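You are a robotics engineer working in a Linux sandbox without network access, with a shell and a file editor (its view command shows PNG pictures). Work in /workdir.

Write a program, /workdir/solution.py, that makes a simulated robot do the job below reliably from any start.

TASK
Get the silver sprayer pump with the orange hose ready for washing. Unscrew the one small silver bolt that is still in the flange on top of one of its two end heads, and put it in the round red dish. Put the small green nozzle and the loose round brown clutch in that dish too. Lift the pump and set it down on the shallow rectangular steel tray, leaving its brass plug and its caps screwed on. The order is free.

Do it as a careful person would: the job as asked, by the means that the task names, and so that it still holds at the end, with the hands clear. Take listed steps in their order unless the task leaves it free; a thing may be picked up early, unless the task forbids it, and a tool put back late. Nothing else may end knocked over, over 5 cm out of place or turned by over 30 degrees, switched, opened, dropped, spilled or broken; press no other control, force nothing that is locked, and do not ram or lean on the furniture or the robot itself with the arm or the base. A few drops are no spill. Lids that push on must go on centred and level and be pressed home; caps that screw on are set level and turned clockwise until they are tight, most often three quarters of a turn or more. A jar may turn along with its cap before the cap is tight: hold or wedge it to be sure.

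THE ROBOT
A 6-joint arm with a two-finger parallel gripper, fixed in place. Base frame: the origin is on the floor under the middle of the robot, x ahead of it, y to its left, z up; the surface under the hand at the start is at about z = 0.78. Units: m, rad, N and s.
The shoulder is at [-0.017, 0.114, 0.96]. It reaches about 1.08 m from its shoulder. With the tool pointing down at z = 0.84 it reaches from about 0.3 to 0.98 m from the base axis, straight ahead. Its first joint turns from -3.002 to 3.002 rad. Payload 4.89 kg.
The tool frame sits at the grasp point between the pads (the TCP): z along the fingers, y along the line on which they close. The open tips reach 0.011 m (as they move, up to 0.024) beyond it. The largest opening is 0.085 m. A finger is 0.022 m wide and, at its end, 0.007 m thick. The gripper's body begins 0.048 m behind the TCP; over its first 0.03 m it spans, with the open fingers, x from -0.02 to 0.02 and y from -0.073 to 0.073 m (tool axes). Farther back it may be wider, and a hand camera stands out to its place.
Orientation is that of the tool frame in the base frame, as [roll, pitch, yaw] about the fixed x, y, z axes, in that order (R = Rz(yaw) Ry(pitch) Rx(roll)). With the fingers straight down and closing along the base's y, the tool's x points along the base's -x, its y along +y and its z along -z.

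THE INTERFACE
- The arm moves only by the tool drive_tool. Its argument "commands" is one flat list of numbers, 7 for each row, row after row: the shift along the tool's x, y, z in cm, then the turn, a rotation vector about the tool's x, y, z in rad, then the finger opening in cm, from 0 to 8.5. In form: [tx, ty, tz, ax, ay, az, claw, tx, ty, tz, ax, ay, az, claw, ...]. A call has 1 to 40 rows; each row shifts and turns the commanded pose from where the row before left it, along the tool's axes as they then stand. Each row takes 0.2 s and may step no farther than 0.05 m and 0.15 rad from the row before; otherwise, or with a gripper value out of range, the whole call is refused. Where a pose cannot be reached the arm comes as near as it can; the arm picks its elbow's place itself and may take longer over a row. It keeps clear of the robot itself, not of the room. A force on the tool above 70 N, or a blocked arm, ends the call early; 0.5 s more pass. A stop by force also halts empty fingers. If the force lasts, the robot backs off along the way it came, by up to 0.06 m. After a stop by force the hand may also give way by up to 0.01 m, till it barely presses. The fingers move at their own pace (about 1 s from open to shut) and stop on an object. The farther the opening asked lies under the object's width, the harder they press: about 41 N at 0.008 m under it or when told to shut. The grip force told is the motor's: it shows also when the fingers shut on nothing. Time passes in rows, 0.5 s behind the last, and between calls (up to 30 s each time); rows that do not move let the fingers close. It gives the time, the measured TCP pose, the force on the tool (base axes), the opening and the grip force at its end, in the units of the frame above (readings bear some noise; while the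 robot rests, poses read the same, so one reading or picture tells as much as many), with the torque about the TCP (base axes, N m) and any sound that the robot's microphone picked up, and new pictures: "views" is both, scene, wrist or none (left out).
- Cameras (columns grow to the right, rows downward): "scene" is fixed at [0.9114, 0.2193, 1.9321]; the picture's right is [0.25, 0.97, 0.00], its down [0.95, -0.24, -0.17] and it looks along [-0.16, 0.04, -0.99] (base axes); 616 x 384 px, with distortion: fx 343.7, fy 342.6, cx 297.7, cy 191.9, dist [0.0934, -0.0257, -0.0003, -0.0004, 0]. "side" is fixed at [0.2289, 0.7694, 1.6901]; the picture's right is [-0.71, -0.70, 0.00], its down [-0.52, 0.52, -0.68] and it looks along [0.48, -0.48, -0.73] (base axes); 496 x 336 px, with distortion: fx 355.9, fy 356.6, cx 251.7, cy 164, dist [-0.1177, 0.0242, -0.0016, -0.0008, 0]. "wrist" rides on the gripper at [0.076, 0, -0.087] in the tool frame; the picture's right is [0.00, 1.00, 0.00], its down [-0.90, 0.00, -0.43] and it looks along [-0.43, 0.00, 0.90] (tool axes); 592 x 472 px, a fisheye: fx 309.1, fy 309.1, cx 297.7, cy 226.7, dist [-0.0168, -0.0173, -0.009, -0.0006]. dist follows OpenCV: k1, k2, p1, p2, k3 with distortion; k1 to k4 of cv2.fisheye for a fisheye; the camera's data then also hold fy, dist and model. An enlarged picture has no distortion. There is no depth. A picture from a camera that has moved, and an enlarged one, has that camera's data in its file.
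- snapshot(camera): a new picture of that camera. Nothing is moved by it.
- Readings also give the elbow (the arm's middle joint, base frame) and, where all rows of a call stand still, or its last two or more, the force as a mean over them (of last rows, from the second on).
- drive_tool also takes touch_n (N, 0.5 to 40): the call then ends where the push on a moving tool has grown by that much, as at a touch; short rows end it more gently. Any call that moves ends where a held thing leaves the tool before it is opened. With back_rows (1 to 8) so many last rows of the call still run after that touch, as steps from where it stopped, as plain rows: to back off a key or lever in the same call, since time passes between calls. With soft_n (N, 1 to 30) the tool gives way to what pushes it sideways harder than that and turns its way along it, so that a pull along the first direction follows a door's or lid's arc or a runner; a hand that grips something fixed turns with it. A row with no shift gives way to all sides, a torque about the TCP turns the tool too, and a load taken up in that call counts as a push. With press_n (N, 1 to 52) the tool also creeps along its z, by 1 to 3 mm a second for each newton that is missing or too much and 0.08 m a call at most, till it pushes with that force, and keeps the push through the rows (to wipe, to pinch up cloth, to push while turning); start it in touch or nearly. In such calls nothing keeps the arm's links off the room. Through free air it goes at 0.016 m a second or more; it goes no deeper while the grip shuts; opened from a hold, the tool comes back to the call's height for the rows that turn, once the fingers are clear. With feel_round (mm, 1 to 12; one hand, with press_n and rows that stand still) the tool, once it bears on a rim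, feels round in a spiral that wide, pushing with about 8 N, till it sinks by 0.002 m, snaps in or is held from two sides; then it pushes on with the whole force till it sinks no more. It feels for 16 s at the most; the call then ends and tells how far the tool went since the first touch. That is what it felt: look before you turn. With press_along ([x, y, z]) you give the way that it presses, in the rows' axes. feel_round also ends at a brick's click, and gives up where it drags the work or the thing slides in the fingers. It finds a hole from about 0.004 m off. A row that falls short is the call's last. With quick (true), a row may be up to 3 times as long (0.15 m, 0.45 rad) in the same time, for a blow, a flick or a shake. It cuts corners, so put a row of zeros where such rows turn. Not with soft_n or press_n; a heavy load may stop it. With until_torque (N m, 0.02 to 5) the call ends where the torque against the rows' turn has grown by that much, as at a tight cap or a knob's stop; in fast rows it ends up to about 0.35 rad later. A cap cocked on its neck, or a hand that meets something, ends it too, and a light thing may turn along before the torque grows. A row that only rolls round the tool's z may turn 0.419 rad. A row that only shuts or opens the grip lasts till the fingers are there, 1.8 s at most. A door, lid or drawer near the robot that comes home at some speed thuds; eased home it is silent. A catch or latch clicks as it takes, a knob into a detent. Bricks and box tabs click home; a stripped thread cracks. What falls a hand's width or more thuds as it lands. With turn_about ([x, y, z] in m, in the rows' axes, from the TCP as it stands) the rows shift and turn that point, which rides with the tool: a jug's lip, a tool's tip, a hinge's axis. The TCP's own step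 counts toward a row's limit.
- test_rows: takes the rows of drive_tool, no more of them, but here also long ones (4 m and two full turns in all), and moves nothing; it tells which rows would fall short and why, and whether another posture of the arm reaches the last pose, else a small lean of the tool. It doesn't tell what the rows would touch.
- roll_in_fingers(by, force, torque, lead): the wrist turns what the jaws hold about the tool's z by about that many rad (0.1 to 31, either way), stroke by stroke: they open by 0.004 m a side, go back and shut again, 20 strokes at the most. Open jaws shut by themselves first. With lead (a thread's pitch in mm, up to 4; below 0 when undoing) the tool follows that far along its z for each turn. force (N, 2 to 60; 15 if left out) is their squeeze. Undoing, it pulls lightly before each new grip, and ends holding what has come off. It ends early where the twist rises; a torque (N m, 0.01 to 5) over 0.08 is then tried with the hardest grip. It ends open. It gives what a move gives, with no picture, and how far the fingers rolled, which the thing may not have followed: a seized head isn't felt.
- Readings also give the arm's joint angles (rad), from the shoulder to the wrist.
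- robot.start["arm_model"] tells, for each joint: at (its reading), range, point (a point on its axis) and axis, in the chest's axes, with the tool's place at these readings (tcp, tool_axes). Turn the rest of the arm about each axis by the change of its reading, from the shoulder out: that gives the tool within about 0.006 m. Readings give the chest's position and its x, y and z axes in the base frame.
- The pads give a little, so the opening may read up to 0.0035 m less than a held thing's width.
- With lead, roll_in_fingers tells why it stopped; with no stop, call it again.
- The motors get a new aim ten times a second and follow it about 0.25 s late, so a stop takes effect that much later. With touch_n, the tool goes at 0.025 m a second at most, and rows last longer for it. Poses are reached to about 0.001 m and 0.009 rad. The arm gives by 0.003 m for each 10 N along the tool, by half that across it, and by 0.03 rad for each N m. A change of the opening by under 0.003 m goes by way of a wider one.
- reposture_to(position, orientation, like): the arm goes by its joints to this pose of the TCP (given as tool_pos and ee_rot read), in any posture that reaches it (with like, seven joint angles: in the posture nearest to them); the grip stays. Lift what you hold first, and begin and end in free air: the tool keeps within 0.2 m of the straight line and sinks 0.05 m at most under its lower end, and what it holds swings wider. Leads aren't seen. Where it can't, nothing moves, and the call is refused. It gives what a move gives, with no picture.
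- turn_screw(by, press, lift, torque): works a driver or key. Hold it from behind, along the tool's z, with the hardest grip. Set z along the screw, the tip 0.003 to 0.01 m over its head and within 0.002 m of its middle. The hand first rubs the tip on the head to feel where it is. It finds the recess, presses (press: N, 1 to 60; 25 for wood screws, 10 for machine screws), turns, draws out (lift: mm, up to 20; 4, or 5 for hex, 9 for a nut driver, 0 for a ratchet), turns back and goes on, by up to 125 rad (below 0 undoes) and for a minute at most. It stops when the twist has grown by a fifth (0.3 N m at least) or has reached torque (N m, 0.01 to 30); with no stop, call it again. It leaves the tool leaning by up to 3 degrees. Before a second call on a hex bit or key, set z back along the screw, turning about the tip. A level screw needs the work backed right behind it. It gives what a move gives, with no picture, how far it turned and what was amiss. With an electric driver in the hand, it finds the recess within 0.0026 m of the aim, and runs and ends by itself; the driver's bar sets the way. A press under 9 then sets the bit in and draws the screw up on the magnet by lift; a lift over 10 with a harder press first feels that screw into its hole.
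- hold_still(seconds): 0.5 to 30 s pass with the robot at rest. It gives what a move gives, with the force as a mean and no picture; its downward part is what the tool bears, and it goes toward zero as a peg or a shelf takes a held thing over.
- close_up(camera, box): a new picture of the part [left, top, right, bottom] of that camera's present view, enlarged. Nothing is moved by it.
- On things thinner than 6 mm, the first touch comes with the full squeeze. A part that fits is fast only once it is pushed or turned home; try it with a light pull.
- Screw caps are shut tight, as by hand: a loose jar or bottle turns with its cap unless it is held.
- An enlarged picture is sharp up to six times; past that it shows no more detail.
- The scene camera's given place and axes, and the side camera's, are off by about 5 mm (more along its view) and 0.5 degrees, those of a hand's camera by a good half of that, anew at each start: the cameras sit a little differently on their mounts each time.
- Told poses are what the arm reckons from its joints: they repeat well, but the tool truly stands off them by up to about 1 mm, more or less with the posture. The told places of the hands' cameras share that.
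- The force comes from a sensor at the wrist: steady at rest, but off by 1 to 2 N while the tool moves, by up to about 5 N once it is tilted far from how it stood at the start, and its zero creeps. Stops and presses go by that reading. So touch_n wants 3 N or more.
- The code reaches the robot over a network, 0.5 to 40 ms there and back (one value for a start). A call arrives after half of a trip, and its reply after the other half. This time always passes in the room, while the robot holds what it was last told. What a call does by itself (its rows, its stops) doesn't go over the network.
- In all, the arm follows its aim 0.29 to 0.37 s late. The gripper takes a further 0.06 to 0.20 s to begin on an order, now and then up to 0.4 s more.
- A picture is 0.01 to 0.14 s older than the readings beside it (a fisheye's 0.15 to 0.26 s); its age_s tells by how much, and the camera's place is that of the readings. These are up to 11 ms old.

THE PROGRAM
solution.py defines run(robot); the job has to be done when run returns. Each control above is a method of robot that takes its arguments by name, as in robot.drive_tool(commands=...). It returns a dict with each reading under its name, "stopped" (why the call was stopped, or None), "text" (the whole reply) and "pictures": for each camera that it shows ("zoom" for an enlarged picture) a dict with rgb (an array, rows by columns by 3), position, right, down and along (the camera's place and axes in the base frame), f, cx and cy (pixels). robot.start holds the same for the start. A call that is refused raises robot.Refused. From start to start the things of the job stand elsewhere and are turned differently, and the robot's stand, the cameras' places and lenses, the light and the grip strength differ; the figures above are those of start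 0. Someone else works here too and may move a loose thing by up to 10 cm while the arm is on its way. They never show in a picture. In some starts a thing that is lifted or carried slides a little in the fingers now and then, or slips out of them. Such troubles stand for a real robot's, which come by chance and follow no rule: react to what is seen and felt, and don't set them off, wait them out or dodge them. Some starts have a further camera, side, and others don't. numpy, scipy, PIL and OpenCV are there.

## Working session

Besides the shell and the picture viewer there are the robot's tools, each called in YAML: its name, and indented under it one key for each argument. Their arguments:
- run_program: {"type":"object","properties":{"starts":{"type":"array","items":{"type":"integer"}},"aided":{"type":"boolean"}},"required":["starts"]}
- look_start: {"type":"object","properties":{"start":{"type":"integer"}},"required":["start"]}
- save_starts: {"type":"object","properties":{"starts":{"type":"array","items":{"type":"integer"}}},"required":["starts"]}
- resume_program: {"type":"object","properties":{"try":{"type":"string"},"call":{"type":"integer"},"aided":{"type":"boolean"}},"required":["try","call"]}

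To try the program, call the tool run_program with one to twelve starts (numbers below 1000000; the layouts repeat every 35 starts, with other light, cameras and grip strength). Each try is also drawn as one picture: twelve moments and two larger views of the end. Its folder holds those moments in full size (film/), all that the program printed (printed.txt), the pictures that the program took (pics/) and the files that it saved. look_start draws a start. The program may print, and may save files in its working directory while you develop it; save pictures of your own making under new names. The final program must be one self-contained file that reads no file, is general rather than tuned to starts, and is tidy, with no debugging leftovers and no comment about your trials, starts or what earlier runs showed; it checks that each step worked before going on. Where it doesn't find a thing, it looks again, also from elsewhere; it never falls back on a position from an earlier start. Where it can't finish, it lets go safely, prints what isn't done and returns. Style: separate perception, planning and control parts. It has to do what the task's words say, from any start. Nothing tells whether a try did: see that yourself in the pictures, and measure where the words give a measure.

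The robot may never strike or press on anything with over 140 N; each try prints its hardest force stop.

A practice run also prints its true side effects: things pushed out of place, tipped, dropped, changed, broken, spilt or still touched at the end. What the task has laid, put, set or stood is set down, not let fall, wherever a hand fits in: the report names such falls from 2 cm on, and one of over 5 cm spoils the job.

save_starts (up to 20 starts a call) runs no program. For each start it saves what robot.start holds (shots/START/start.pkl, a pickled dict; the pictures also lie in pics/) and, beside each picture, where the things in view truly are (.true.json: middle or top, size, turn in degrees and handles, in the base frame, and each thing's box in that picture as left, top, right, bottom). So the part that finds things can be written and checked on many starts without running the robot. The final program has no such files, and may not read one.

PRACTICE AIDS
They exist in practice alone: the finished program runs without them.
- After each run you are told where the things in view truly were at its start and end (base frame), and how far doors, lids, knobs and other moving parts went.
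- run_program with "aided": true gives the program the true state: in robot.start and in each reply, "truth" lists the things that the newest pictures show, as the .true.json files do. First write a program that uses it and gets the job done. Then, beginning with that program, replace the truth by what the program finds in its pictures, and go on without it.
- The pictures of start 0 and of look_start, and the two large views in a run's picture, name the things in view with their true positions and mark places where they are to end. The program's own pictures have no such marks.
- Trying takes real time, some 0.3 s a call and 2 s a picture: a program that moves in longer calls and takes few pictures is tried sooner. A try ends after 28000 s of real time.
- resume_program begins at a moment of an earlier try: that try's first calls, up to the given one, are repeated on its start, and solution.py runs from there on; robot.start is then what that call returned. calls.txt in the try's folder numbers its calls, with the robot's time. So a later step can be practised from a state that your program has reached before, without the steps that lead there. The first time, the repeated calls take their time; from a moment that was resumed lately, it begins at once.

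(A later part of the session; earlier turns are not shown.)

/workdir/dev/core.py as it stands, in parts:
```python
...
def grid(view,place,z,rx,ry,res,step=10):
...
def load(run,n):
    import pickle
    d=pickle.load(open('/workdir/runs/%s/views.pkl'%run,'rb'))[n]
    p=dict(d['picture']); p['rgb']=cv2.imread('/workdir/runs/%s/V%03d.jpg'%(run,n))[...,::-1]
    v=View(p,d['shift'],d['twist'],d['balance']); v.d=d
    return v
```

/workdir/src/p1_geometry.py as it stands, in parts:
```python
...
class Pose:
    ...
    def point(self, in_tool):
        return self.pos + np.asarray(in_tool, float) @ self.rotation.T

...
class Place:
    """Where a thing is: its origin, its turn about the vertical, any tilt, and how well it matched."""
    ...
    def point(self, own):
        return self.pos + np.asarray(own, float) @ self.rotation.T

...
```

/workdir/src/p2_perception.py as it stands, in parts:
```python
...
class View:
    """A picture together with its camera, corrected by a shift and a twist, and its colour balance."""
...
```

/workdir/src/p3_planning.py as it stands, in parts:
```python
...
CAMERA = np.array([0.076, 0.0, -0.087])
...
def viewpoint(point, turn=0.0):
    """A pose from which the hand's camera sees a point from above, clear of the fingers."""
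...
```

run_program:
  starts: [103,104,105,106,107,108,109,110,111,112,113,114]

```text
start 103: the program ran to its end; ended at 794 s after 364 calls; force stops 0; side effects: none; picture: runs/054_start103/film.png
truly, at the start (base frame, m): green nozzle middle [0.644, 0.36, 0.784], turned -158.0 degrees; red tank lid middle [1.041, 0.023, 0.794], turned 133.0 degrees; sprayer pump middle [0.77, 0.475, 0.825], turned -82.0 degrees; steel parts tray middle [0.45, 0.23, 0.791], turned -90.0 degrees; loose clutch middle [0.646, 0.32, 0.785], turned -90.0 degrees; small screwdriver middle [0.595, 0.049, 0.786], turned 162.0 degrees; blue rag middle [0.72, 0.067, 0.793]; 4.5 mm T-handle hex key middle [0.666, -0.032, 0.785], turned -80.0 degrees; long T-spanner middle [0.702, -0.014, 0.796], turned 16.0 degrees; 3 mm T-handle hex key middle [0.714, -0.048, 0.787], turned -117.0 degrees; 10 mm spanner middle [0.729, 0.332, 0.783], turned -92.0 degrees; 4 mm T-handle hex key middle [0.794, -0.009, 0.785], turned -86.0 degrees; grease cup middle [0.775, 0.381, 0.833], turned 98.0 degrees; steel pin middle [0.8, 0.034, 0.789], turned -172.0 degrees; clutch drum middle [0.693, 0.464, 0.825], turned to 0.0 degrees (shut 0.0, open 360.0); 3 mm T-handle hex key middle [0.822, -0.03, 0.787], turned -98.0 degrees
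truly, at the end (base frame, m): green nozzle middle [1.065, 0.022, 0.788], turned 132.0 degrees; red tank lid middle [1.041, 0.023, 0.794], turned 133.0 degrees; right head's rear bolt hole middle [0.571, 0.288, 0.85], turned 0.0 degrees; sprayer pump middle [0.45, 0.23, 0.827], turned 0.0 degrees; steel parts tray middle [0.451, 0.231, 0.791], turned -90.0 degrees; loose clutch middle [1.015, 0.023, 0.796], turned -120.0 degrees; drain plug middle [0.45, 0.284, 0.866], turned 0.0 degrees; clutch drum middle [0.45, 0.153, 0.829], turned to -0.0 degrees (shut 0.0, open 360.0); grease cup middle [0.356, 0.223, 0.835], turned 180.0 degrees; grease cup middle [0.544, 0.223, 0.835], turned 180.0 degrees; oil cap middle [0.45, 0.318, 0.829], turned 0.0 degrees; small screwdriver middle [0.595, 0.049, 0.786], turned 162.0 degrees; 4.5 mm T-handle hex key middle [0.666, -0.032, 0.785], turned -80.0 degrees; blue rag middle [0.72, 0.067, 0.793]; long T-spanner middle [0.702, -0.014, 0.796], turned 16.0 degrees; 10 mm spanner middle [0.729, 0.333, 0.783], turned -93.0 degrees
truly, parts that move: clutch drum turns from 0 (shut) to 360 (open) degrees: 0 at the start, 0 to 0.1 on the way, -0 at the end; clutch rotor turns from 0 (shut) to 360 (open) degrees: 0 at the start, 0 to 0 on the way, 0 at the end; primer bulb slides from 0 (shut) to 6 (open) mm: -0 at the start, -0 to -0 on the way, -0 at the end; choke lever turns from 0 (shut) to 60 (open) degrees: 0 at the start, 0 to 0 on the way, -0 at the end
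While trying to put the clutch in the dish: the fingers have missed the clutch.

start 104: the program ran to its end; ended at 790 s after 376 calls; force stops 0; side effects: none; picture: runs/054_start104/film.png
truly, at the start (base frame, m): green nozzle middle [0.644, 0.36, 0.784], turned -158.0 degrees; red tank lid middle [1.022, 0.027, 0.794], turned -63.0 degrees; sprayer pump middle [0.769, 0.475, 0.825], turned -82.0 degrees; steel parts tray middle [0.45, 0.23, 0.791], turned -90.0 degrees; loose clutch middle [0.646, 0.321, 0.785], turned -90.0 degrees
truly, at the end (base frame, m): green nozzle middle [0.975, 0.025, 0.788], turned 155.0 degrees; red tank lid middle [1.022, 0.027, 0.794], turned -63.0 degrees; right head's rear bolt hole middle [0.569, 0.291, 0.851], turned 0.0 degrees; sprayer pump middle [0.447, 0.234, 0.826], turned 0.0 degrees; steel parts tray middle [0.45, 0.23, 0.791], turned -90.0 degrees; loose clutch middle [1.021, 0.034, 0.796], turned -152.0 degrees; drain plug middle [0.448, 0.287, 0.866], turned 0.0 degrees; clutch drum middle [0.447, 0.157, 0.826], turned to 0.0 degrees (shut 0.0, open 360.0); grease cup middle [0.353, 0.227, 0.834], turned 180.0 degrees; grease cup middle [0.541, 0.226, 0.834], turned 180.0 degrees; oil cap middle [0.448, 0.322, 0.83], turned 0.0 degrees; small screwdriver middle [0.595, 0.049, 0.786], turned 162.0 degrees; 4.5 mm T-handle hex key middle [0.666, -0.032, 0.785], turned -80.0 degrees; blue rag middle [0.72, 0.067, 0.793]; 10 mm spanner middle [0.727, 0.334, 0.783], turned -92.0 degrees; long T-spanner middle [0.702, -0.014, 0.796], turned 16.0 degrees
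truly, parts that move: clutch drum turns from 0 (shut) to 360 (open) degrees: 0 at the start, 0 to 0 on the way, 0 at the end; clutch rotor turns from 0 (shut) to 360 (open) degrees: 0 at the start, 0 to 0 on the way, 0 at the end; primer bulb slides from 0 (shut) to 6 (open) mm: -0 at the start, -0 to -0 on the way, -0 at the end
While trying to unscrew the bolt and put it in the dish: what the fingers held has slipped out.

start 105: the program ran to its end; ended at 678 s after 314 calls; force stops 0; side effects: none; picture: runs/054_start105/film.png
truly, at the start (base frame, m): green nozzle middle [0.644, 0.41, 0.784], turned -158.0 degrees; red tank lid middle [0.989, 0.058, 0.794], turned 54.0 degrees; sprayer pump middle [0.77, 0.525, 0.825], turned -82.0 degrees; steel parts tray middle [0.45, 0.28, 0.791], turned -90.0 degrees; loose clutch middle [0.646, 0.37, 0.785], turned -90.0 degrees; small screwdriver middle [0.595, 0.099, 0.786], turned 162.0 degrees; long T-spanner middle [0.702, 0.036, 0.796], turned 16.0 degrees; 4.5 mm T-handle hex key middle [0.666, 0.018, 0.785], turned -80.0 degrees; blue rag middle [0.72, 0.117, 0.793]; 3 mm T-handle hex key middle [0.714, 0.002, 0.787], turned -117.0 degrees; green screwdriver middle [0.755, -0.264, 0.941], turned -58.0 degrees; cleaning brush middle [0.806, -0.245, 0.94], turned 122.0 degrees; 4 mm T-handle hex key middle [0.794, 0.041, 0.785], turned -86.0 degrees; steel pin middle [0.8, 0.084, 0.789], turned -172.0 degrees
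truly, at the end (base frame, m): green nozzle middle [0.967, 0.099, 0.788], turned 144.0 degrees; red tank lid middle [0.989, 0.058, 0.794], turned 54.0 degrees; right head's rear bolt hole middle [0.57, 0.336, 0.85], turned 0.0 degrees; sprayer pump middle [0.448, 0.279, 0.827], turned 0.0 degrees; steel parts tray middle [0.449, 0.28, 0.791], turned -90.0 degrees; loose clutch middle [0.986, 0.059, 0.796], turned -166.0 degrees; drain plug middle [0.449, 0.333, 0.866], turned 0.0 degrees; clutch drum middle [0.448, 0.202, 0.829], turned to 0.0 degrees (shut 0.0, open 360.0); grease cup middle [0.354, 0.272, 0.835], turned 180.0 degrees; grease cup middle [0.542, 0.271, 0.835], turned 180.0 degrees; oil cap middle [0.449, 0.367, 0.829], turned 0.0 degrees; small screwdriver middle [0.595, 0.099, 0.786], turned 162.0 degrees; 4.5 mm T-handle hex key middle [0.666, 0.018, 0.785], turned -80.0 degrees; blue rag middle [0.72, 0.117, 0.793]; long T-spanner middle [0.702, 0.036, 0.796], turned 16.0 degrees; 10 mm spanner middle [0.727, 0.383, 0.783], turned -92.0 degrees
truly, parts that move: clutch drum turns from 0 (shut) to 360 (open) degrees: 0 at the start, 0 to 0 on the way, 0 at the end; clutch rotor turns from 0 (shut) to 360 (open) degrees: 0 at the start, 0 to 0 on the way, 0 at the end; primer bulb slides from 0 (shut) to 6 (open) mm: -0 at the start, -0 to -0 on the way, -0 at the end; choke lever turns from 0 (shut) to 60 (open) degrees: 0 at the start, 0 to 0 on the way, 0 at the end

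start 106: the program ran to its end; ended at 792 s after 379 calls; force stops 0; side effects: none; picture: runs/054_start106/film.png
truly, at the start (base frame, m): green nozzle middle [0.644, 0.36, 0.784], turned -158.0 degrees; red tank lid middle [1.081, 0.044, 0.794], turned 96.0 degrees; sprayer pump middle [0.77, 0.475, 0.825], turned -82.0 degrees; steel parts tray middle [0.45, 0.23, 0.791], turned -90.0 degrees; loose clutch middle [0.646, 0.32, 0.785], turned -90.0 degrees; clutch rotor middle [0.425, 0.675, 0.84], turned to -0.0 degrees (shut 0.0, open 360.0); short T-spanner middle [0.544, 0.51, 0.786], turned 18.0 degrees; primer bulb middle [0.395, 0.737, 0.873], slid to -0.0 (shut 0.0, open 0.006); stripped engine middle [0.451, 0.697, 0.844], turned -90.0 degrees
truly, at the end (base frame, m): green nozzle middle [1.082, 0.097, 0.788], turned 163.0 degrees; red tank lid middle [1.081, 0.045, 0.794], turned 96.0 degrees; right head's rear bolt hole middle [0.572, 0.288, 0.851], turned 0.0 degrees; sprayer pump middle [0.451, 0.231, 0.827], turned 0.0 degrees; steel parts tray middle [0.45, 0.229, 0.791], turned -90.0 degrees; loose clutch middle [1.053, 0.053, 0.795], turned 143.0 degrees; drain plug middle [0.451, 0.285, 0.866], turned 0.0 degrees; clutch drum middle [0.45, 0.154, 0.829], turned to -0.2 degrees (shut 0.0, open 360.0); grease cup middle [0.357, 0.224, 0.835], turned 180.0 degrees; grease cup middle [0.545, 0.223, 0.835], turned 180.0 degrees; oil cap middle [0.452, 0.319, 0.829], turned 0.0 degrees; small screwdriver middle [0.595, 0.049, 0.786], turned 162.0 degrees; 4.5 mm T-handle hex key middle [0.666, -0.032, 0.785], turned -80.0 degrees; blue rag middle [0.72, 0.067, 0.793]; long T-spanner middle [0.702, -0.014, 0.796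], turned 16.0 degrees; 10 mm spanner middle [0.728, 0.335, 0.783], turned -92.0 degrees
truly, parts that move: clutch rotor turns from 0 (shut) to 360 (open) degrees: -0 at the start, -0 to -0 on the way, 0 at the end; primer bulb slides from 0 (shut) to 6 (open) mm: -0 at the start, -0 to -0 on the way, -0 at the end; clutch drum turns from 0 (shut) to 360 (open) degrees: 0 at the start, -0.2 to 0 on the way, -0.2 at the end; starter handle slides from 0 (shut) to 450 (open) mm: -0 at the start, -0 to -0 on the way, -0 at the end; clutch rotor turns from 0 (shut) to 360 (open) degrees: 0 at the start, 0 to 0 on the way, 0 at the end; choke lever turns from 0 (shut) to 60 (open) degrees: -0 at the start, -0 to -0 on the way, 0 at the end; clutch rotor turns from 0 (shut) to 360 (open) degrees: -0 at the start, -0 to -0 on the way, -0 at the end
While trying to put the clutch in the dish: what the fingers held has slipped out.
While trying to put the clutch in the dish: what the fingers held has slipped out.
While trying to put the nozzle in the dish: the fingers have missed the nozzle.

start 107: the program ran to its end; ended at 769 s after 341 calls; force stops 0; side effects: none; picture: runs/054_start107/film.png
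truly, at the start (base frame, m): green nozzle middle [0.644, 0.36, 0.784], turned -158.0 degrees; red tank lid middle [0.89, 0.212, 0.794], turned -177.0 degrees; sprayer pump middle [0.77, 0.475, 0.825], turned -82.0 degrees; steel parts tray middle [0.45, 0.23, 0.791], turned -90.0 degrees; loose clutch middle [0.646, 0.32, 0.785], turned -90.0 degrees; blue rag middle [0.72, 0.067, 0.793]; small screwdriver middle [0.595, 0.049, 0.786], turned 162.0 degrees; 10 mm spanner middle [0.729, 0.332, 0.783], turned -92.0 degrees; grease cup middle [0.775, 0.381, 0.833], turned 98.0 degrees; 4.5 mm T-handle hex key middle [0.666, -0.032, 0.785], turned -80.0 degrees; head bolt middle [0.843, 0.363, 0.853], turned -82.0 degrees; long T-spanner middle [0.702, -0.014, 0.796], turned 16.0 degrees; 4 mm T-handle hex key middle [0.794, -0.009, 0.785], turned -86.0 degrees; long M6 bolt middle [0.849, 0.223, 0.788], turned 171.0 degrees; 3 mm T-handle hex key middle [0.714, -0.048, 0.787], turned -117.0 degrees; clutch drum middle [0.693, 0.464, 0.825], turned to 0.0 degrees (shut 0.0, open 360.0)
truly, at the end (base frame, m): green nozzle middle [0.853, 0.201, 0.788], turned 171.0 degrees; red tank lid middle [0.89, 0.212, 0.794], turned -177.0 degrees; right head's rear bolt hole middle [0.57, 0.286, 0.85], turned -1.0 degrees; sprayer pump middle [0.448, 0.23, 0.827], turned -1.0 degrees; steel parts tray middle [0.449, 0.23, 0.791], turned -90.0 degrees; loose clutch middle [0.89, 0.212, 0.797], turned -155.0 degrees; drain plug middle [0.449, 0.284, 0.866], turned -1.0 degrees; clutch drum middle [0.447, 0.152, 0.829], turned to 0.1 degrees (shut 0.0, open 360.0); grease cup middle [0.354, 0.223, 0.835], turned 179.0 degrees; grease cup middle [0.542, 0.221, 0.835], turned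 179.0 degrees; oil cap middle [0.449, 0.317, 0.829], turned -1.0 degrees; small screwdriver middle [0.595, 0.049, 0.786], turned 162.0 degrees; 4.5 mm T-handle hex key middle [0.666, -0.032, 0.785], turned -80.0 degrees; blue rag middle [0.72, 0.067, 0.793]; long T-spanner middle [0.702, -0.014, 0.796], turned 16.0 degrees; 10 mm spanner middle [0.728, 0.334, 0.783], turned -92.0 degrees
truly, parts that move: clutch drum turns from 0 (shut) to 360 (open) degrees: 0 at the start, 0 to 0.1 on the way, 0.1 at the end; clutch rotor turns from 0 (shut) to 360 (open) degrees: 0 at the start, 0 to 0 on the way, -0 at the end

start 108: the program ran to its end; ended at 716 s after 320 calls; force stops 0; side effects: none; picture: runs/054_start108/film.png
truly, at the start (base frame, m): green nozzle middle [0.644, 0.31, 0.784], turned -158.0 degrees; red tank lid middle [1.048, -0.02, 0.794], turned 89.0 degrees; sprayer pump middle [0.769, 0.425, 0.825], turned -82.0 degrees; steel parts tray middle [0.45, 0.18, 0.791], turned -90.0 degrees; loose clutch middle [0.646, 0.271, 0.785], turned -90.0 degrees; short T-spanner middle [0.544, 0.46, 0.786], turned 18.0 degrees; small screwdriver middle [0.595, -0.001, 0.786], turned 162.0 degrees; clutch drum middle [0.693, 0.414, 0.825], turned to 0.0 degrees (shut 0.0, open 360.0); 10 mm spanner middle [0.729, 0.283, 0.783], turned -92.0 degrees; grease cup middle [0.775, 0.331, 0.833], turned 98.0 degrees; blue rag middle [0.72, 0.017, 0.793]; 4.5 mm T-handle hex key middle [0.666, -0.082, 0.785], turned -80.0 degrees; long T-spanner middle [0.702, -0.064, 0.796], turned 16.0 degrees; head bolt middle [0.843, 0.313, 0.853], turned -82.0 degrees
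truly, at the end (base frame, m): green nozzle middle [1.038, 0.016, 0.788], turned 128.0 degrees; red tank lid middle [1.048, -0.02, 0.794], turned 89.0 degrees; right head's rear bolt hole middle [0.569, 0.237, 0.85], turned 0.0 degrees; sprayer pump middle [0.448, 0.178, 0.827], turned 0.0 degrees; steel parts tray middle [0.449, 0.18, 0.791], turned -90.0 degrees; loose clutch middle [1.019, -0.021, 0.794], turned -68.0 degrees; drain plug middle [0.448, 0.232, 0.866], turned 0.0 degrees; clutch drum middle [0.449, 0.101, 0.829], turned to 0.1 degrees (shut 0.0, open 360.0); grease cup middle [0.354, 0.17, 0.835], turned -180.0 degrees; grease cup middle [0.542, 0.171, 0.835], turned -180.0 degrees; oil cap middle [0.448, 0.266, 0.829], turned 0.0 degrees; small screwdriver middle [0.595, -0.001, 0.786], turned 162.0 degrees; 4.5 mm T-handle hex key middle [0.666, -0.082, 0.785], turned -80.0 degrees; blue rag middle [0.72, 0.017, 0.793]; long T-spanner middle [0.702, -0.064, 0.796], turned 16.0 degrees; 10 mm spanner middle [0.727, 0.283, 0.783], turned -92.0 degrees
truly, parts that move: clutch drum turns from 0 (shut) to 360 (open) degrees: 0 at the start, 0 to 0.2 on the way, 0.1 at the end; clutch rotor turns from 0 (shut) to 360 (open) degrees: 0 at the start, 0 to 0 on the way, 0 at the end; primer bulb slides from 0 (shut) to 6 (open) mm: -0 at the start, -0 to -0 on the way, -0 at the end

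start 109: the program ran to its end; ended at 989 s after 451 calls; force stops 0; side effects: none; picture: runs/054_start109/film.png
truly, at the start (base frame, m): green nozzle middle [0.644, 0.41, 0.784], turned -158.0 degrees; red tank lid middle [0.966, 0.105, 0.794], turned -95.0 degrees; sprayer pump middle [0.77, 0.525, 0.825], turned -82.0 degrees; steel parts tray middle [0.45, 0.28, 0.791], turned -90.0 degrees; loose clutch middle [0.646, 0.37, 0.785], turned -90.0 degrees; green screwdriver middle [0.755, -0.264, 0.941], turned -58.0 degrees; cleaning brush middle [0.806, -0.245, 0.94], turned 122.0 degrees; 19 mm plug spanner middle [0.834, -0.208, 0.945], turned -59.0 degrees; tool tray middle [0.831, -0.235, 0.942], turned -58.0 degrees; yellow screwdriver middle [0.888, -0.19, 0.943], turned -59.0 degrees; 24 mm spanner middle [0.48, -0.322, 0.787], turned -88.0 degrees; 12 mm spanner middle [0.868, -0.203, 0.938], turned -58.0 degrees; teal screwdriver middle [0.906, -0.177, 0.943], turned -57.0 degrees; long T-spanner middle [0.702, 0.036, 0.796], turned 16.0 degrees; 4.5 mm T-handle hex key middle [0.666, 0.018, 0.785], turned -80.0 degrees; small screwdriver middle [0.595, 0.099, 0.786], turned 162.0 degrees
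truly, at the end (base frame, m): green nozzle middle [0.998, 0.076, 0.788], turned 146.0 degrees; red tank lid middle [0.966, 0.105, 0.794], turned -95.0 degrees; right head's rear bolt hole middle [0.572, 0.336, 0.851], turned 0.0 degrees; sprayer pump middle [0.451, 0.28, 0.827], turned 0.0 degrees; steel parts tray middle [0.45, 0.28, 0.791], turned -90.0 degrees; loose clutch middle [0.967, 0.105, 0.796], turned -162.0 degrees; drain plug middle [0.451, 0.334, 0.866], turned 0.0 degrees; clutch drum middle [0.45, 0.202, 0.829], turned to -0.2 degrees (shut 0.0, open 360.0); grease cup middle [0.357, 0.273, 0.835], turned 180.0 degrees; grease cup middle [0.545, 0.272, 0.835], turned 180.0 degrees; oil cap middle [0.451, 0.367, 0.829], turned 0.0 degrees; small screwdriver middle [0.595, 0.099, 0.786], turned 162.0 degrees; 4.5 mm T-handle hex key middle [0.666, 0.018, 0.785], turned -80.0 degrees; blue rag middle [0.72, 0.117, 0.793]; long T-spanner middle [0.702, 0.036, 0.796], turned 16.0 degrees; 10 mm spanner middle [0.728, 0.383, 0.783], turned -92.0 degrees
truly, parts that move: clutch drum turns from 0 (shut) to 360 (open) degrees: 0 at the start, -0.2 to 0 on the way, -0.2 at the end; clutch rotor turns from 0 (shut) to 360 (open) degrees: 0 at the start, 0 to 0 on the way, 0 at the end; primer bulb slides from 0 (shut) to 6 (open) mm: -0 at the start, -0 to -0 on the way, -0 at the end; choke lever turns from 0 (shut) to 60 (open) degrees: 0 at the start, 0 to 0 on the way, 0 at the end
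While trying to unscrew the bolt and put it in the dish: what the fingers held has slipped out.
While trying to unscrew the bolt and put it in the dish: what the fingers held has slipped out.

start 110: the program ran to its end; ended at 802 s after 364 calls; force stops 0; side effects: none; picture: runs/054_start110/film.png
truly, at the start (base frame, m): green nozzle middle [0.644, 0.41, 0.784], turned -158.0 degrees; red tank lid middle [1.038, 0.051, 0.794], turned -71.0 degrees; sprayer pump middle [0.77, 0.525, 0.825], turned -82.0 degrees; steel parts tray middle [0.45, 0.28, 0.791], turned -90.0 degrees; loose clutch middle [0.646, 0.37, 0.785], turned -90.0 degrees; small screwdriver middle [0.595, 0.099, 0.786], turned 162.0 degrees; 4.5 mm T-handle hex key middle [0.666, 0.018, 0.785], turned -80.0 degrees; blue rag middle [0.72, 0.117, 0.793]; long T-spanner middle [0.702, 0.036, 0.796], turned 16.0 degrees; 3 mm T-handle hex key middle [0.714, 0.002, 0.787], turned -117.0 degrees; 10 mm spanner middle [0.729, 0.382, 0.783], turned -92.0 degrees; 4 mm T-handle hex key middle [0.794, 0.041, 0.785], turned -86.0 degrees; steel pin middle [0.8, 0.084, 0.789], turned -172.0 degrees; grease cup middle [0.775, 0.431, 0.833], turned 98.0 degrees; 3 mm T-handle hex key middle [0.822, 0.02, 0.787], turned -98.0 degrees; clutch drum middle [0.693, 0.514, 0.825], turned to 0.0 degrees (shut 0.0, open 360.0)
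truly, at the end (base frame, m): green nozzle middle [1.019, 0.013, 0.799], turned 164.0 degrees; red tank lid middle [1.038, 0.051, 0.794], turned -71.0 degrees; right head's rear bolt hole middle [0.572, 0.336, 0.851], turned -1.0 degrees; sprayer pump middle [0.45, 0.28, 0.827], turned -1.0 degrees; steel parts tray middle [0.45, 0.279, 0.791], turned -90.0 degrees; loose clutch middle [1.011, 0.063, 0.799], turned -105.0 degrees; drain plug middle [0.451, 0.334, 0.866], turned 0.0 degrees; clutch drum middle [0.449, 0.202, 0.829], turned to -0.1 degrees (shut 0.0, open 360.0); grease cup middle [0.356, 0.273, 0.835], turned 179.0 degrees; grease cup middle [0.544, 0.271, 0.835], turned 179.0 degrees; oil cap middle [0.451, 0.367, 0.829], turned -1.0 degrees; small screwdriver middle [0.595, 0.099, 0.786], turned 162.0 degrees; 4.5 mm T-handle hex key middle [0.666, 0.018, 0.785], turned -80.0 degrees; blue rag middle [0.72, 0.117, 0.793]; long T-spanner middle [0.702, 0.036, 0.796], turned 16.0 degrees; 10 mm spanner middle [0.729, 0.384, 0.783], turned -92.0 degrees
truly, parts that move: clutch drum turns from 0 (shut) to 360 (open) degrees: 0 at the start, -0.1 to 0 on the way, -0.1 at the end; clutch rotor turns from 0 (shut) to 360 (open) degrees: 0 at the start, 0 to 0 on the way, 0 at the end; primer bulb slides from 0 (shut) to 6 (open) mm: -0 at the start, -0 to -0 on the way, -0 at the end
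While trying to put the clutch in the dish: the fingers have missed the clutch.

start 111: the program ran to its end; ended at 697 s after 316 calls; force stops 0; side effects: none; picture: runs/054_start111/film.png
truly, at the start (base frame, m): green nozzle middle [0.644, 0.41, 0.784], turned -158.0 degrees; red tank lid middle [1.029, 0.078, 0.794], turned -133.0 degrees; sprayer pump middle [0.77, 0.525, 0.825], turned -82.0 degrees; steel parts tray middle [0.45, 0.28, 0.791], turned -90.0 degrees; loose clutch middle [0.646, 0.37, 0.785], turned -90.0 degrees; small screwdriver middle [0.595, 0.099, 0.786], turned 162.0 degrees; blue rag middle [0.72, 0.117, 0.793]; 4.5 mm T-handle hex key middle [0.666, 0.018, 0.785], turned -80.0 degrees; long T-spanner middle [0.702, 0.036, 0.796], turned 16.0 degrees; 10 mm spanner middle [0.729, 0.382, 0.783], turned -92.0 degrees; 3 mm T-handle hex key middle [0.714, 0.002, 0.787], turned -117.0 degrees; 4 mm T-handle hex key middle [0.794, 0.041, 0.785], turned -86.0 degrees; grease cup middle [0.775, 0.431, 0.833], turned 98.0 degrees; steel pin middle [0.8, 0.084, 0.789], turned -172.0 degrees; clutch drum middle [0.693, 0.514, 0.825], turned to 0.0 degrees (shut 0.0, open 360.0); 3 mm T-handle hex key middle [0.822, 0.02, 0.787], turned -98.0 degrees
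truly, at the end (base frame, m): green nozzle middle [1.006, 0.121, 0.788], turned 148.0 degrees; red tank lid middle [1.029, 0.078, 0.794], turned -133.0 degrees; right head's rear bolt hole middle [0.57, 0.337, 0.85], turned -1.0 degrees; sprayer pump middle [0.448, 0.28, 0.827], turned -1.0 degrees; steel parts tray middle [0.45, 0.28, 0.791], turned -90.0 degrees; loose clutch middle [1.019, 0.07, 0.796], turned -140.0 degrees; drain plug middle [0.449, 0.334, 0.866], turned -1.0 degrees; clutch drum middle [0.448, 0.203, 0.829], turned to 0.0 degrees (shut 0.0, open 360.0); grease cup middle [0.354, 0.274, 0.835], turned 179.0 degrees; grease cup middle [0.542, 0.272, 0.835], turned 179.0 degrees; oil cap middle [0.449, 0.368, 0.829], turned -1.0 degrees; small screwdriver middle [0.595, 0.099, 0.786], turned 162.0 degrees; 4.5 mm T-handle hex key middle [0.666, 0.018, 0.785], turned -80.0 degrees; blue rag middle [0.72, 0.117, 0.793]; long T-spanner middle [0.702, 0.036, 0.796], turned 16.0 degrees; 10 mm spanner middle [0.728, 0.383, 0.783], turned -92.0 degrees
truly, parts that move: clutch drum turns from 0 (shut) to 360 (open) degrees: 0 at the start, 0 to 0.1 on the way, 0 at the end; clutch rotor turns from 0 (shut) to 360 (open) degrees: 0 at the start, 0 to 0 on the way, 0 at the end; primer bulb slides from 0 (shut) to 6 (open) mm: -0 at the start, -0 to -0 on the way, -0 at the end; choke lever turns from 0 (shut) to 60 (open) degrees: 0 at the start, 0 to 0 on the way, 0 at the end

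start 112: the program ran to its end; ended at 691 s after 316 calls; force stops 0; side effects: none; picture: runs/054_start112/film.png
truly, at the start (base frame, m): green nozzle middle [0.644, 0.31, 0.784], turned -158.0 degrees; red tank lid middle [0.995, -0.047, 0.794], turned 4.0 degrees; sprayer pump middle [0.769, 0.425, 0.825], turned -82.0 degrees; steel parts tray middle [0.45, 0.18, 0.791], turned -90.0 degrees; loose clutch middle [0.646, 0.271, 0.785], turned -90.0 degrees; small screwdriver middle [0.595, -0.001, 0.786], turned 162.0 degrees; 4.5 mm T-handle hex key middle [0.666, -0.082, 0.785], turned -80.0 degrees; long T-spanner middle [0.702, -0.064, 0.796], turned 16.0 degrees; blue rag middle [0.72, 0.017, 0.793]; 3 mm T-handle hex key middle [0.714, -0.098, 0.787], turned -117.0 degrees; 4 mm T-handle hex key middle [0.794, -0.059, 0.785], turned -86.0 degrees; steel pin middle [0.8, -0.016, 0.789], turned -172.0 degrees; 3 mm T-handle hex key middle [0.822, -0.08, 0.787], turned -98.0 degrees; green screwdriver middle [0.755, -0.364, 0.941], turned -58.0 degrees; yellow screwdriver middle [0.888, -0.29, 0.943], turned -59.0 degrees; cleaning brush middle [0.806, -0.344, 0.94], turned 122.0 degrees
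truly, at the end (base frame, m): green nozzle middle [1.019, -0.005, 0.788], turned 157.0 degrees; red tank lid middle [0.995, -0.047, 0.794], turned 4.0 degrees; right head's rear bolt hole middle [0.572, 0.242, 0.851], turned 0.0 degrees; sprayer pump middle [0.45, 0.185, 0.826], turned 0.0 degrees; steel parts tray middle [0.45, 0.181, 0.791], turned -90.0 degrees; loose clutch middle [0.993, -0.045, 0.797], turned -170.0 degrees; drain plug middle [0.451, 0.239, 0.866], turned 0.0 degrees; clutch drum middle [0.45, 0.108, 0.826], turned to 0.0 degrees (shut 0.0, open 360.0); grease cup middle [0.356, 0.178, 0.834], turned 180.0 degrees; grease cup middle [0.544, 0.177, 0.834], turned 180.0 degrees; oil cap middle [0.451, 0.273, 0.83], turned 0.0 degrees; small screwdriver middle [0.595, -0.001, 0.786], turned 162.0 degrees; 4.5 mm T-handle hex key middle [0.666, -0.082, 0.785], turned -80.0 degrees; blue rag middle [0.72, 0.017, 0.793]; long T-spanner middle [0.702, -0.064, 0.796], turned 16.0 degrees; 10 mm spanner middle [0.73, 0.285, 0.783], turned -92.0 degrees
truly, parts that move: clutch drum turns from 0 (shut) to 360 (open) degrees: 0 at the start, 0 to 0 on the way, 0 at the end; clutch rotor turns from 0 (shut) to 360 (open) degrees: 0 at the start, 0 to 0 on the way, 0 at the end; primer bulb slides from 0 (shut) to 6 (open) mm: -0 at the start, -0 to -0 on the way, -0 at the end

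start 113: the program ran to its end; ended at 830 s after 380 calls; force stops 0; side effects: none; picture: runs/054_start113/film.png
truly, at the start (base frame, m): green nozzle middle [0.644, 0.36, 0.784], turned -158.0 degrees; red tank lid middle [0.996, 0.015, 0.794], turned -64.0 degrees; sprayer pump middle [0.77, 0.475, 0.825], turned -82.0 degrees; steel parts tray middle [0.45, 0.23, 0.791], turned -90.0 degrees; loose clutch middle [0.646, 0.32, 0.785], turned -90.0 degrees; clutch rotor middle [0.425, 0.675, 0.84], turned to -0.0 degrees (shut 0.0, open 360.0); short T-spanner middle [0.544, 0.51, 0.786], turned 18.0 degrees; stripped engine middle [0.451, 0.697, 0.844], turned -90.0 degrees; primer bulb middle [0.395, 0.737, 0.873], slid to -0.0 (shut 0.0, open 0.006); choke lever middle [0.437, 0.771, 0.893], turned to 0.0 degrees (shut 0.0, open 60.0)
truly, at the end (base frame, m): green nozzle middle [0.946, 0.014, 0.791], turned 158.0 degrees; red tank lid middle [0.996, 0.015, 0.794], turned -64.0 degrees; right head's rear bolt hole middle [0.568, 0.29, 0.851], turned 0.0 degrees; sprayer pump middle [0.446, 0.234, 0.826], turned 0.0 degrees; steel parts tray middle [0.449, 0.23, 0.791], turned -90.0 degrees; loose clutch middle [1.001, 0.02, 0.796], turned -162.0 degrees; drain plug middle [0.447, 0.287, 0.866], turned 0.0 degrees; clutch drum middle [0.445, 0.156, 0.826], turned to 0.0 degrees (shut 0.0, open 360.0); grease cup middle [0.352, 0.227, 0.834], turned 180.0 degrees; grease cup middle [0.54, 0.225, 0.834], turned 180.0 degrees; oil cap middle [0.447, 0.321, 0.83], turned 0.0 degrees; small screwdriver middle [0.595, 0.049, 0.786], turned 162.0 degrees; 4.5 mm T-handle hex key middle [0.666, -0.032, 0.785], turned -80.0 degrees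; blue rag middle [0.72, 0.067, 0.793]; long T-spanner middle [0.702, -0.014, 0.796], turned 16.0 degrees; 10 mm spanner middle [0.729, 0.333, 0.783], turned -92.0 degrees
truly, parts that move: clutch rotor turns from 0 (shut) to 360 (open) degrees: -0 at the start, -0 to -0 on the way, 0 at the end; primer bulb slides from 0 (shut) to 6 (open) mm: -0 at the start, -0 to -0 on the way, -0 at the end; choke lever turns from 0 (shut) to 60 (open) degrees: 0 at the start, 0 to 0 on the way, 0 at the end; clutch drum turns from 0 (shut) to 360 (open) degrees: 0 at the start, 0 to 0 on the way, 0 at the end; clutch rotor turns from 0 (shut) to 360 (open) degrees: 0 at the start, 0 to 0 on the way, 0 at the end; clutch rotor turns from 0 (shut) to 360 (open) degrees: -0 at the start, -0 to -0 on the way, -0 at the end; clutch rotor turns from 0 (shut) to 360 (open) degrees: -0 at the start, -0 to -0 on the way, -0 at the end
While trying to unscrew the bolt and put it in the dish: what the fingers held has slipped out.

start 114: the program ran to its end; ended at 743 s after 345 calls; force stops 0; side effects: none; picture: runs/054_start114/film.png
truly, at the start (base frame, m): green nozzle middle [0.644, 0.36, 0.784], turned -158.0 degrees; red tank lid middle [1.044, 0.045, 0.794], turned 83.0 degrees; sprayer pump middle [0.769, 0.475, 0.825], turned -82.0 degrees; steel parts tray middle [0.45, 0.23, 0.791], turned -90.0 degrees; loose clutch middle [0.646, 0.321, 0.785], turned -90.0 degrees; small screwdriver middle [0.595, 0.049, 0.786], turned 162.0 degrees; blue rag middle [0.72, 0.067, 0.793]; 4.5 mm T-handle hex key middle [0.666, -0.032, 0.785], turned -80.0 degrees; long T-spanner middle [0.702, -0.014, 0.796], turned 16.0 degrees; 10 mm spanner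 middle [0.729, 0.333, 0.783], turned -92.0 degrees; 3 mm T-handle hex key middle [0.714, -0.048, 0.787], turned -117.0 degrees; grease cup middle [0.775, 0.381, 0.833], turned 98.0 degrees; 4 mm T-handle hex key middle [0.794, -0.009, 0.785], turned -86.0 degrees; clutch drum middle [0.693, 0.464, 0.825], turned to 0.0 degrees (shut 0.0, open 360.0); steel pin middle [0.8, 0.034, 0.789], turned -172.0 degrees; head bolt middle [0.843, 0.363, 0.853], turned -82.0 degrees
truly, at the end (base frame, m): green nozzle middle [1.047, 0.08, 0.788], turned 146.0 degrees; red tank lid middle [1.044, 0.045, 0.794], turned 83.0 degrees; right head's rear bolt hole middle [0.571, 0.287, 0.851], turned 0.0 degrees; sprayer pump middle [0.45, 0.229, 0.827], turned 0.0 degrees; steel parts tray middle [0.45, 0.23, 0.791], turned -90.0 degrees; loose clutch middle [1.012, 0.046, 0.795], turned -149.0 degrees; drain plug middle [0.45, 0.283, 0.866], turned 0.0 degrees; clutch drum middle [0.45, 0.152, 0.829], turned to -0.1 degrees (shut 0.0, open 360.0); grease cup middle [0.356, 0.221, 0.835], turned -180.0 degrees; grease cup middle [0.544, 0.222, 0.835], turned -180.0 degrees; oil cap middle [0.45, 0.317, 0.829], turned 0.0 degrees; small screwdriver middle [0.595, 0.049, 0.786], turned 162.0 degrees; 4.5 mm T-handle hex key middle [0.666, -0.032, 0.785], turned -80.0 degrees; blue rag middle [0.72, 0.067, 0.793]; long T-spanner middle [0.702, -0.014, 0.796], turned 16.0 degrees; 10 mm spanner middle [0.729, 0.334, 0.783], turned -92.0 degrees
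truly, parts that move: clutch drum turns from 0 (shut) to 360 (open) degrees: 0 at the start, -0.1 to 0 on the way, -0.1 at the end; clutch rotor turns from 0 (shut) to 360 (open) degrees: 0 at the start, 0 to 0 on the way, 0 at the end; primer bulb slides from 0 (shut) to 6 (open) mm: -0 at the start, -0 to -0 on the way, -0 at the end
```

```bash
cd /workdir && cat dev/dishes.py; ls runs/054_start103; ls runs/054_start103/pics | tail -8; cat runs/054_start103/pics/$(ls runs/054_start103/pics | grep json | tail -1); tail -5 runs/054_start103/calls.txt
```

```text
import sys,re,glob
exec(open('/workdir/dev/core.py').read())
rows=[]
for run in sys.argv[1:]:
    L=open('/workdir/runs/%s/log.txt'%run).read()
    m=re.findall(r'locate V(\d+) dish P\([^)]*\) 0.008 0.3 -> P\(([-\d.]+) ([-\d.]+)',L)
    part=L[:L.index('> take_bolt_out')]
    k=len(re.findall(r'locate V(\d+) dish P\([^)]*\) 0.008 0.3',part))
    ims=[]
    for n,x,y in (m[k-1],m[-1]):
        v=load(run,int(n)); im=grid(v,Place(np.array([float(x),float(y),780])*MM),0.79,(-72,72),(-72,72),0.55,0)
        cv2.putText(im,run[4:]+' V'+n,(3,14),0,0.5,(0,255,255),1); ims.append(im)
    rows.append(np.vstack(ims))
while len(rows)>6 and len(rows)%6: rows.append(np.zeros_like(rows[0]))
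cv2.imwrite('/workdir/v/a.png',np.vstack([np.hstack(rows[i:i+6]) for i in range(0,len(rows),6)]))
calls.txt
film
film.png
pics
printed.txt
solution.py
400_zoom.json
400_zoom.png
402_wrist.json
402_wrist.png
404_wrist.json
404_wrist.png
409_wrist.json
409_wrist.png
{"position": [0.4637, 0.2747, 1.086], "right": [0.9771, -0.2128, 0.0006], "down": [-0.1924, -0.8827, 0.4287], "along": [-0.0907, -0.419, -0.9035], "f": 309.1, "cx": 297.7, "cy": 226.7, "fy": 309.1, "dist": [-0.0168, -0.0173, -0.009, -0.0006], "model": "fisheye", "age_s": 0.252}360 788.5 s drive_tool
361 788.5 s snapshot
362 791.5 s drive_tool
363 793.3 s drive_tool
364 794.2 s drive_tool
```

```bash
cd /workdir && cat dev/core.py | head -40; cat > dev/dishes2.py <<'E'
# usage: dishes2.py runprefix start:x:y ...   (dish before the bolt / at the end, from the try's own pictures)
import sys,glob,json
exec(open('/workdir/dev/core.py').read())
def pic(f):
    d=json.load(open(f)); d['rgb']=cv2.imread(f[:-5]+'.png')[...,::-1]; return View(d,balance=np.ones(3))
rows=[]
for a in sys.argv[2:]:
    s,x,y=a.split(':'); c=np.array([float(x),float(y),0.78]); run='/workdir/runs/%s_start%s'%(sys.argv[1],s)
    good=[]
    for f in sorted(glob.glob(run+'/pics/*_wrist.json')):
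        d=json.load(open(f)); p=np.array(d['position']); vp=viewpoint(c).point(CAMERA)
        if np.linalg.norm(p-vp)<0.02: good.append(f)
    nums=[int(f.split('/')[-1][:3]) for f in good]
    # last one before the long gap in which the bolt was unscrewed, and the very last
    gaps=np.diff(nums); k=int(np.argmax(gaps))
    ims=[]
    for f in (good[k],good[-1]):
        im=grid(pic(f),Place(c),0.79,(-76,76),(-76,76),0.58,0)
        cv2.putText(im,s+' #'+f.split('/')[-1][:3],(3,14),0,0.5,(0,255,255),1); ims.append(im)
    rows.append(np.vstack(ims))
while len(rows)>6 and len(rows)%6: rows.append(np.zeros_like(rows[0]))
cv2.imwrite('/workdir/v/a.png',np.vstack([np.hstack(rows[i:i+6]) for i in range(0,len(rows),6)]))
E
python3 dev/dishes2.py 054 103:1.041:0.023 104:1.022:0.027 105:0.989:0.058 106:1.081:0.045 107:0.89:0.212 108:1.048:-0.02 109:0.966:0.105 110:1.038:0.051 111:1.029:0.078 112:0.995:-0.047 113:0.996:0.015 114:1.044:0.045
```

```text
exec(open('/workdir/src/p1_geometry.py').read())
exec(open('/workdir/dev/dump.py').read())
exec(open('/workdir/src/p2_perception.py').read())
exec(open('/workdir/src/p2_shapes.py').read())
def grid(view,place,z,rx,ry,res,step=10):
    xs=np.arange(rx[0],rx[1],res);ys=np.arange(ry[1],ry[0],-res)
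    X,Y=np.meshgrid(xs,ys); P=place.point(np.stack([X*MM,Y*MM,0*X],-1).reshape(-1,3)); P[:,2]=z
    uv=view.project(P).reshape(*X.shape,2).astype(np.float32)
    im=cv2.remap(view.rgb[...,::-1].copy(),uv,None,cv2.INTER_CUBIC)
    if step:
        o=im.copy()
        for g in np.arange(np.ceil(rx[0]/step),rx[1]/step):
            x=int(round((g*step-rx[0])/res)); cv2.line(o,(x,0),(x,len(ys)),(0,255,255) if g%5==0 else (255,200,0),1); cv2.putText(im,'%d'%round(g*step),(x-10,26),0,0.35,(0,255,255),1)
        for g in np.arange(np.ceil(ry[0]/step),ry[1]/step):
            y=int(round((ry[1]-g*step)/res)); cv2.line(o,(0,y),(len(xs),y),(0,255,255) if g%5==0 else (255,200,0),1); cv2.putText(im,'%d'%round(g*step),(0,y+4),0,0.35,(0,255,255),1)
        im=cv2.addWeighted(im,0.78,o,0.22,0)
    return im
def overlay(view,shape,place,scale=1,im=None):
    im=cv2.resize(view.rgb[...,::-1],None,fx=scale,fy=scale,interpolation=cv2.INTER_CUBIC) if im is None else im
    for s in shape.strokes:
        P=at_height(place.pos,0)+turned(s.points,place.angle); P[:,2]+=place.pos[2]
        for u in (view.project(P)+0.5)*scale-0.5: cv2.circle(im,(int(round(u[0]*8)),int(round(u[1]*8))),8,(0,255,0) if s.layer=='edge' else (255,0,255) if s.weight>0 else (255,128,0),-1,cv2.LINE_AA,3)
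    return im
def C(pic,n): return np.array(pic['truth'][n]['centre'])
def pump_true(d):
    dy=round((C(d['hover'],'sprayer pump')[1]-0.525)/0.05)*0.05
    return Place(np.array([0.805,0.5305+dy,BENCH]),0.14)
def calibrated():
    X=pickle.load(open('/workdir/dev/cal.pkl','rb')); D=data(); out={}
    for (s,d),q in zip(D.items(),X):
        R=lambda k:Rotation.from_euler('xyz',d[k.split('_')[0]]['tool'][1]).as_matrix()
        V={k:View(d[k],R(k)@(q[3:6]+[0,0,-2.2])*MM,R(k)@q[6:9]*0.001,View(d[k.split('_')[0]]).balance) for k in d}
        out[s]=(V,Place(pump_true(d).pos+np.array([q[0],q[1],0])*MM,0.14),d)
    return out
def tune(shape,cases,step=0.5*MM,n=6,dzs=(-4,-2,-1,0,1,2,4),blur=1*MM):
    for si,st in enumerate(shape.strokes):
        best=[]
        c=st.points.mean(0); rad=apart(st.points,c).max(); m=int(rad/step)+n+4
        for dz in dzs:
            tot=0;per=[]Traceback (most recent call last):
  File "/workdir/dev/dishes2.py", line 11, in <module>
    d=json.load(open(f)); p=np.array(d['position']); vp=viewpoint(c).point(CAMERA)
                                                        ^^^^^^^^^
NameError: name 'viewpoint' is not defined
```

View /workdir/v/a.png

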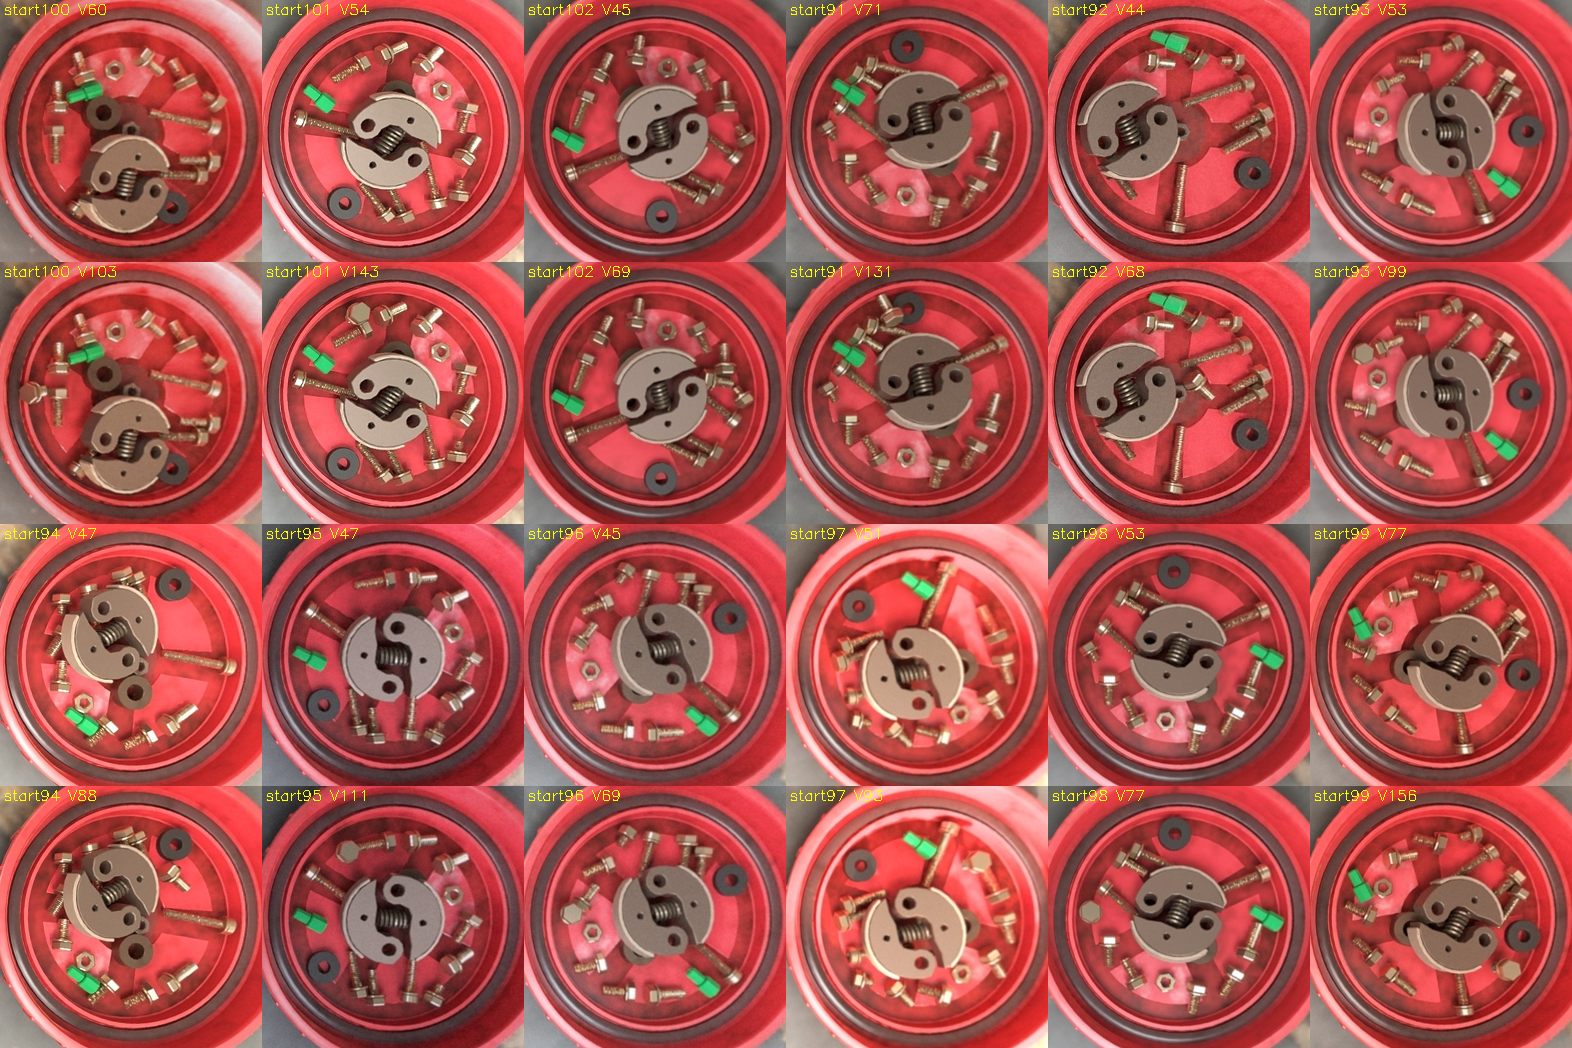

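```bash
cd /workdir && sed -i "s#^def pic(f):#exec(open('/workdir/src/p3_planning.py').read())\ndef pic(f):#" dev/dishes2.py && rm v/a.png && python3 dev/dishes2.py 054 103:1.041:0.023 104:1.022:0.027 105:0.989:0.058 106:1.081:0.045 107:0.89:0.212 108:1.048:-0.02 109:0.966:0.105 110:1.038:0.051 111:1.029:0.078 112:0.995:-0.047 113:0.996:0.015 114:1.044:0.045; ls -la v/a.png; ls runs/054_start103/pics | wc -l
```

```text
-rw-r--r-- 1 agent agent 2905958 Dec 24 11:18 v/a.png
222
```

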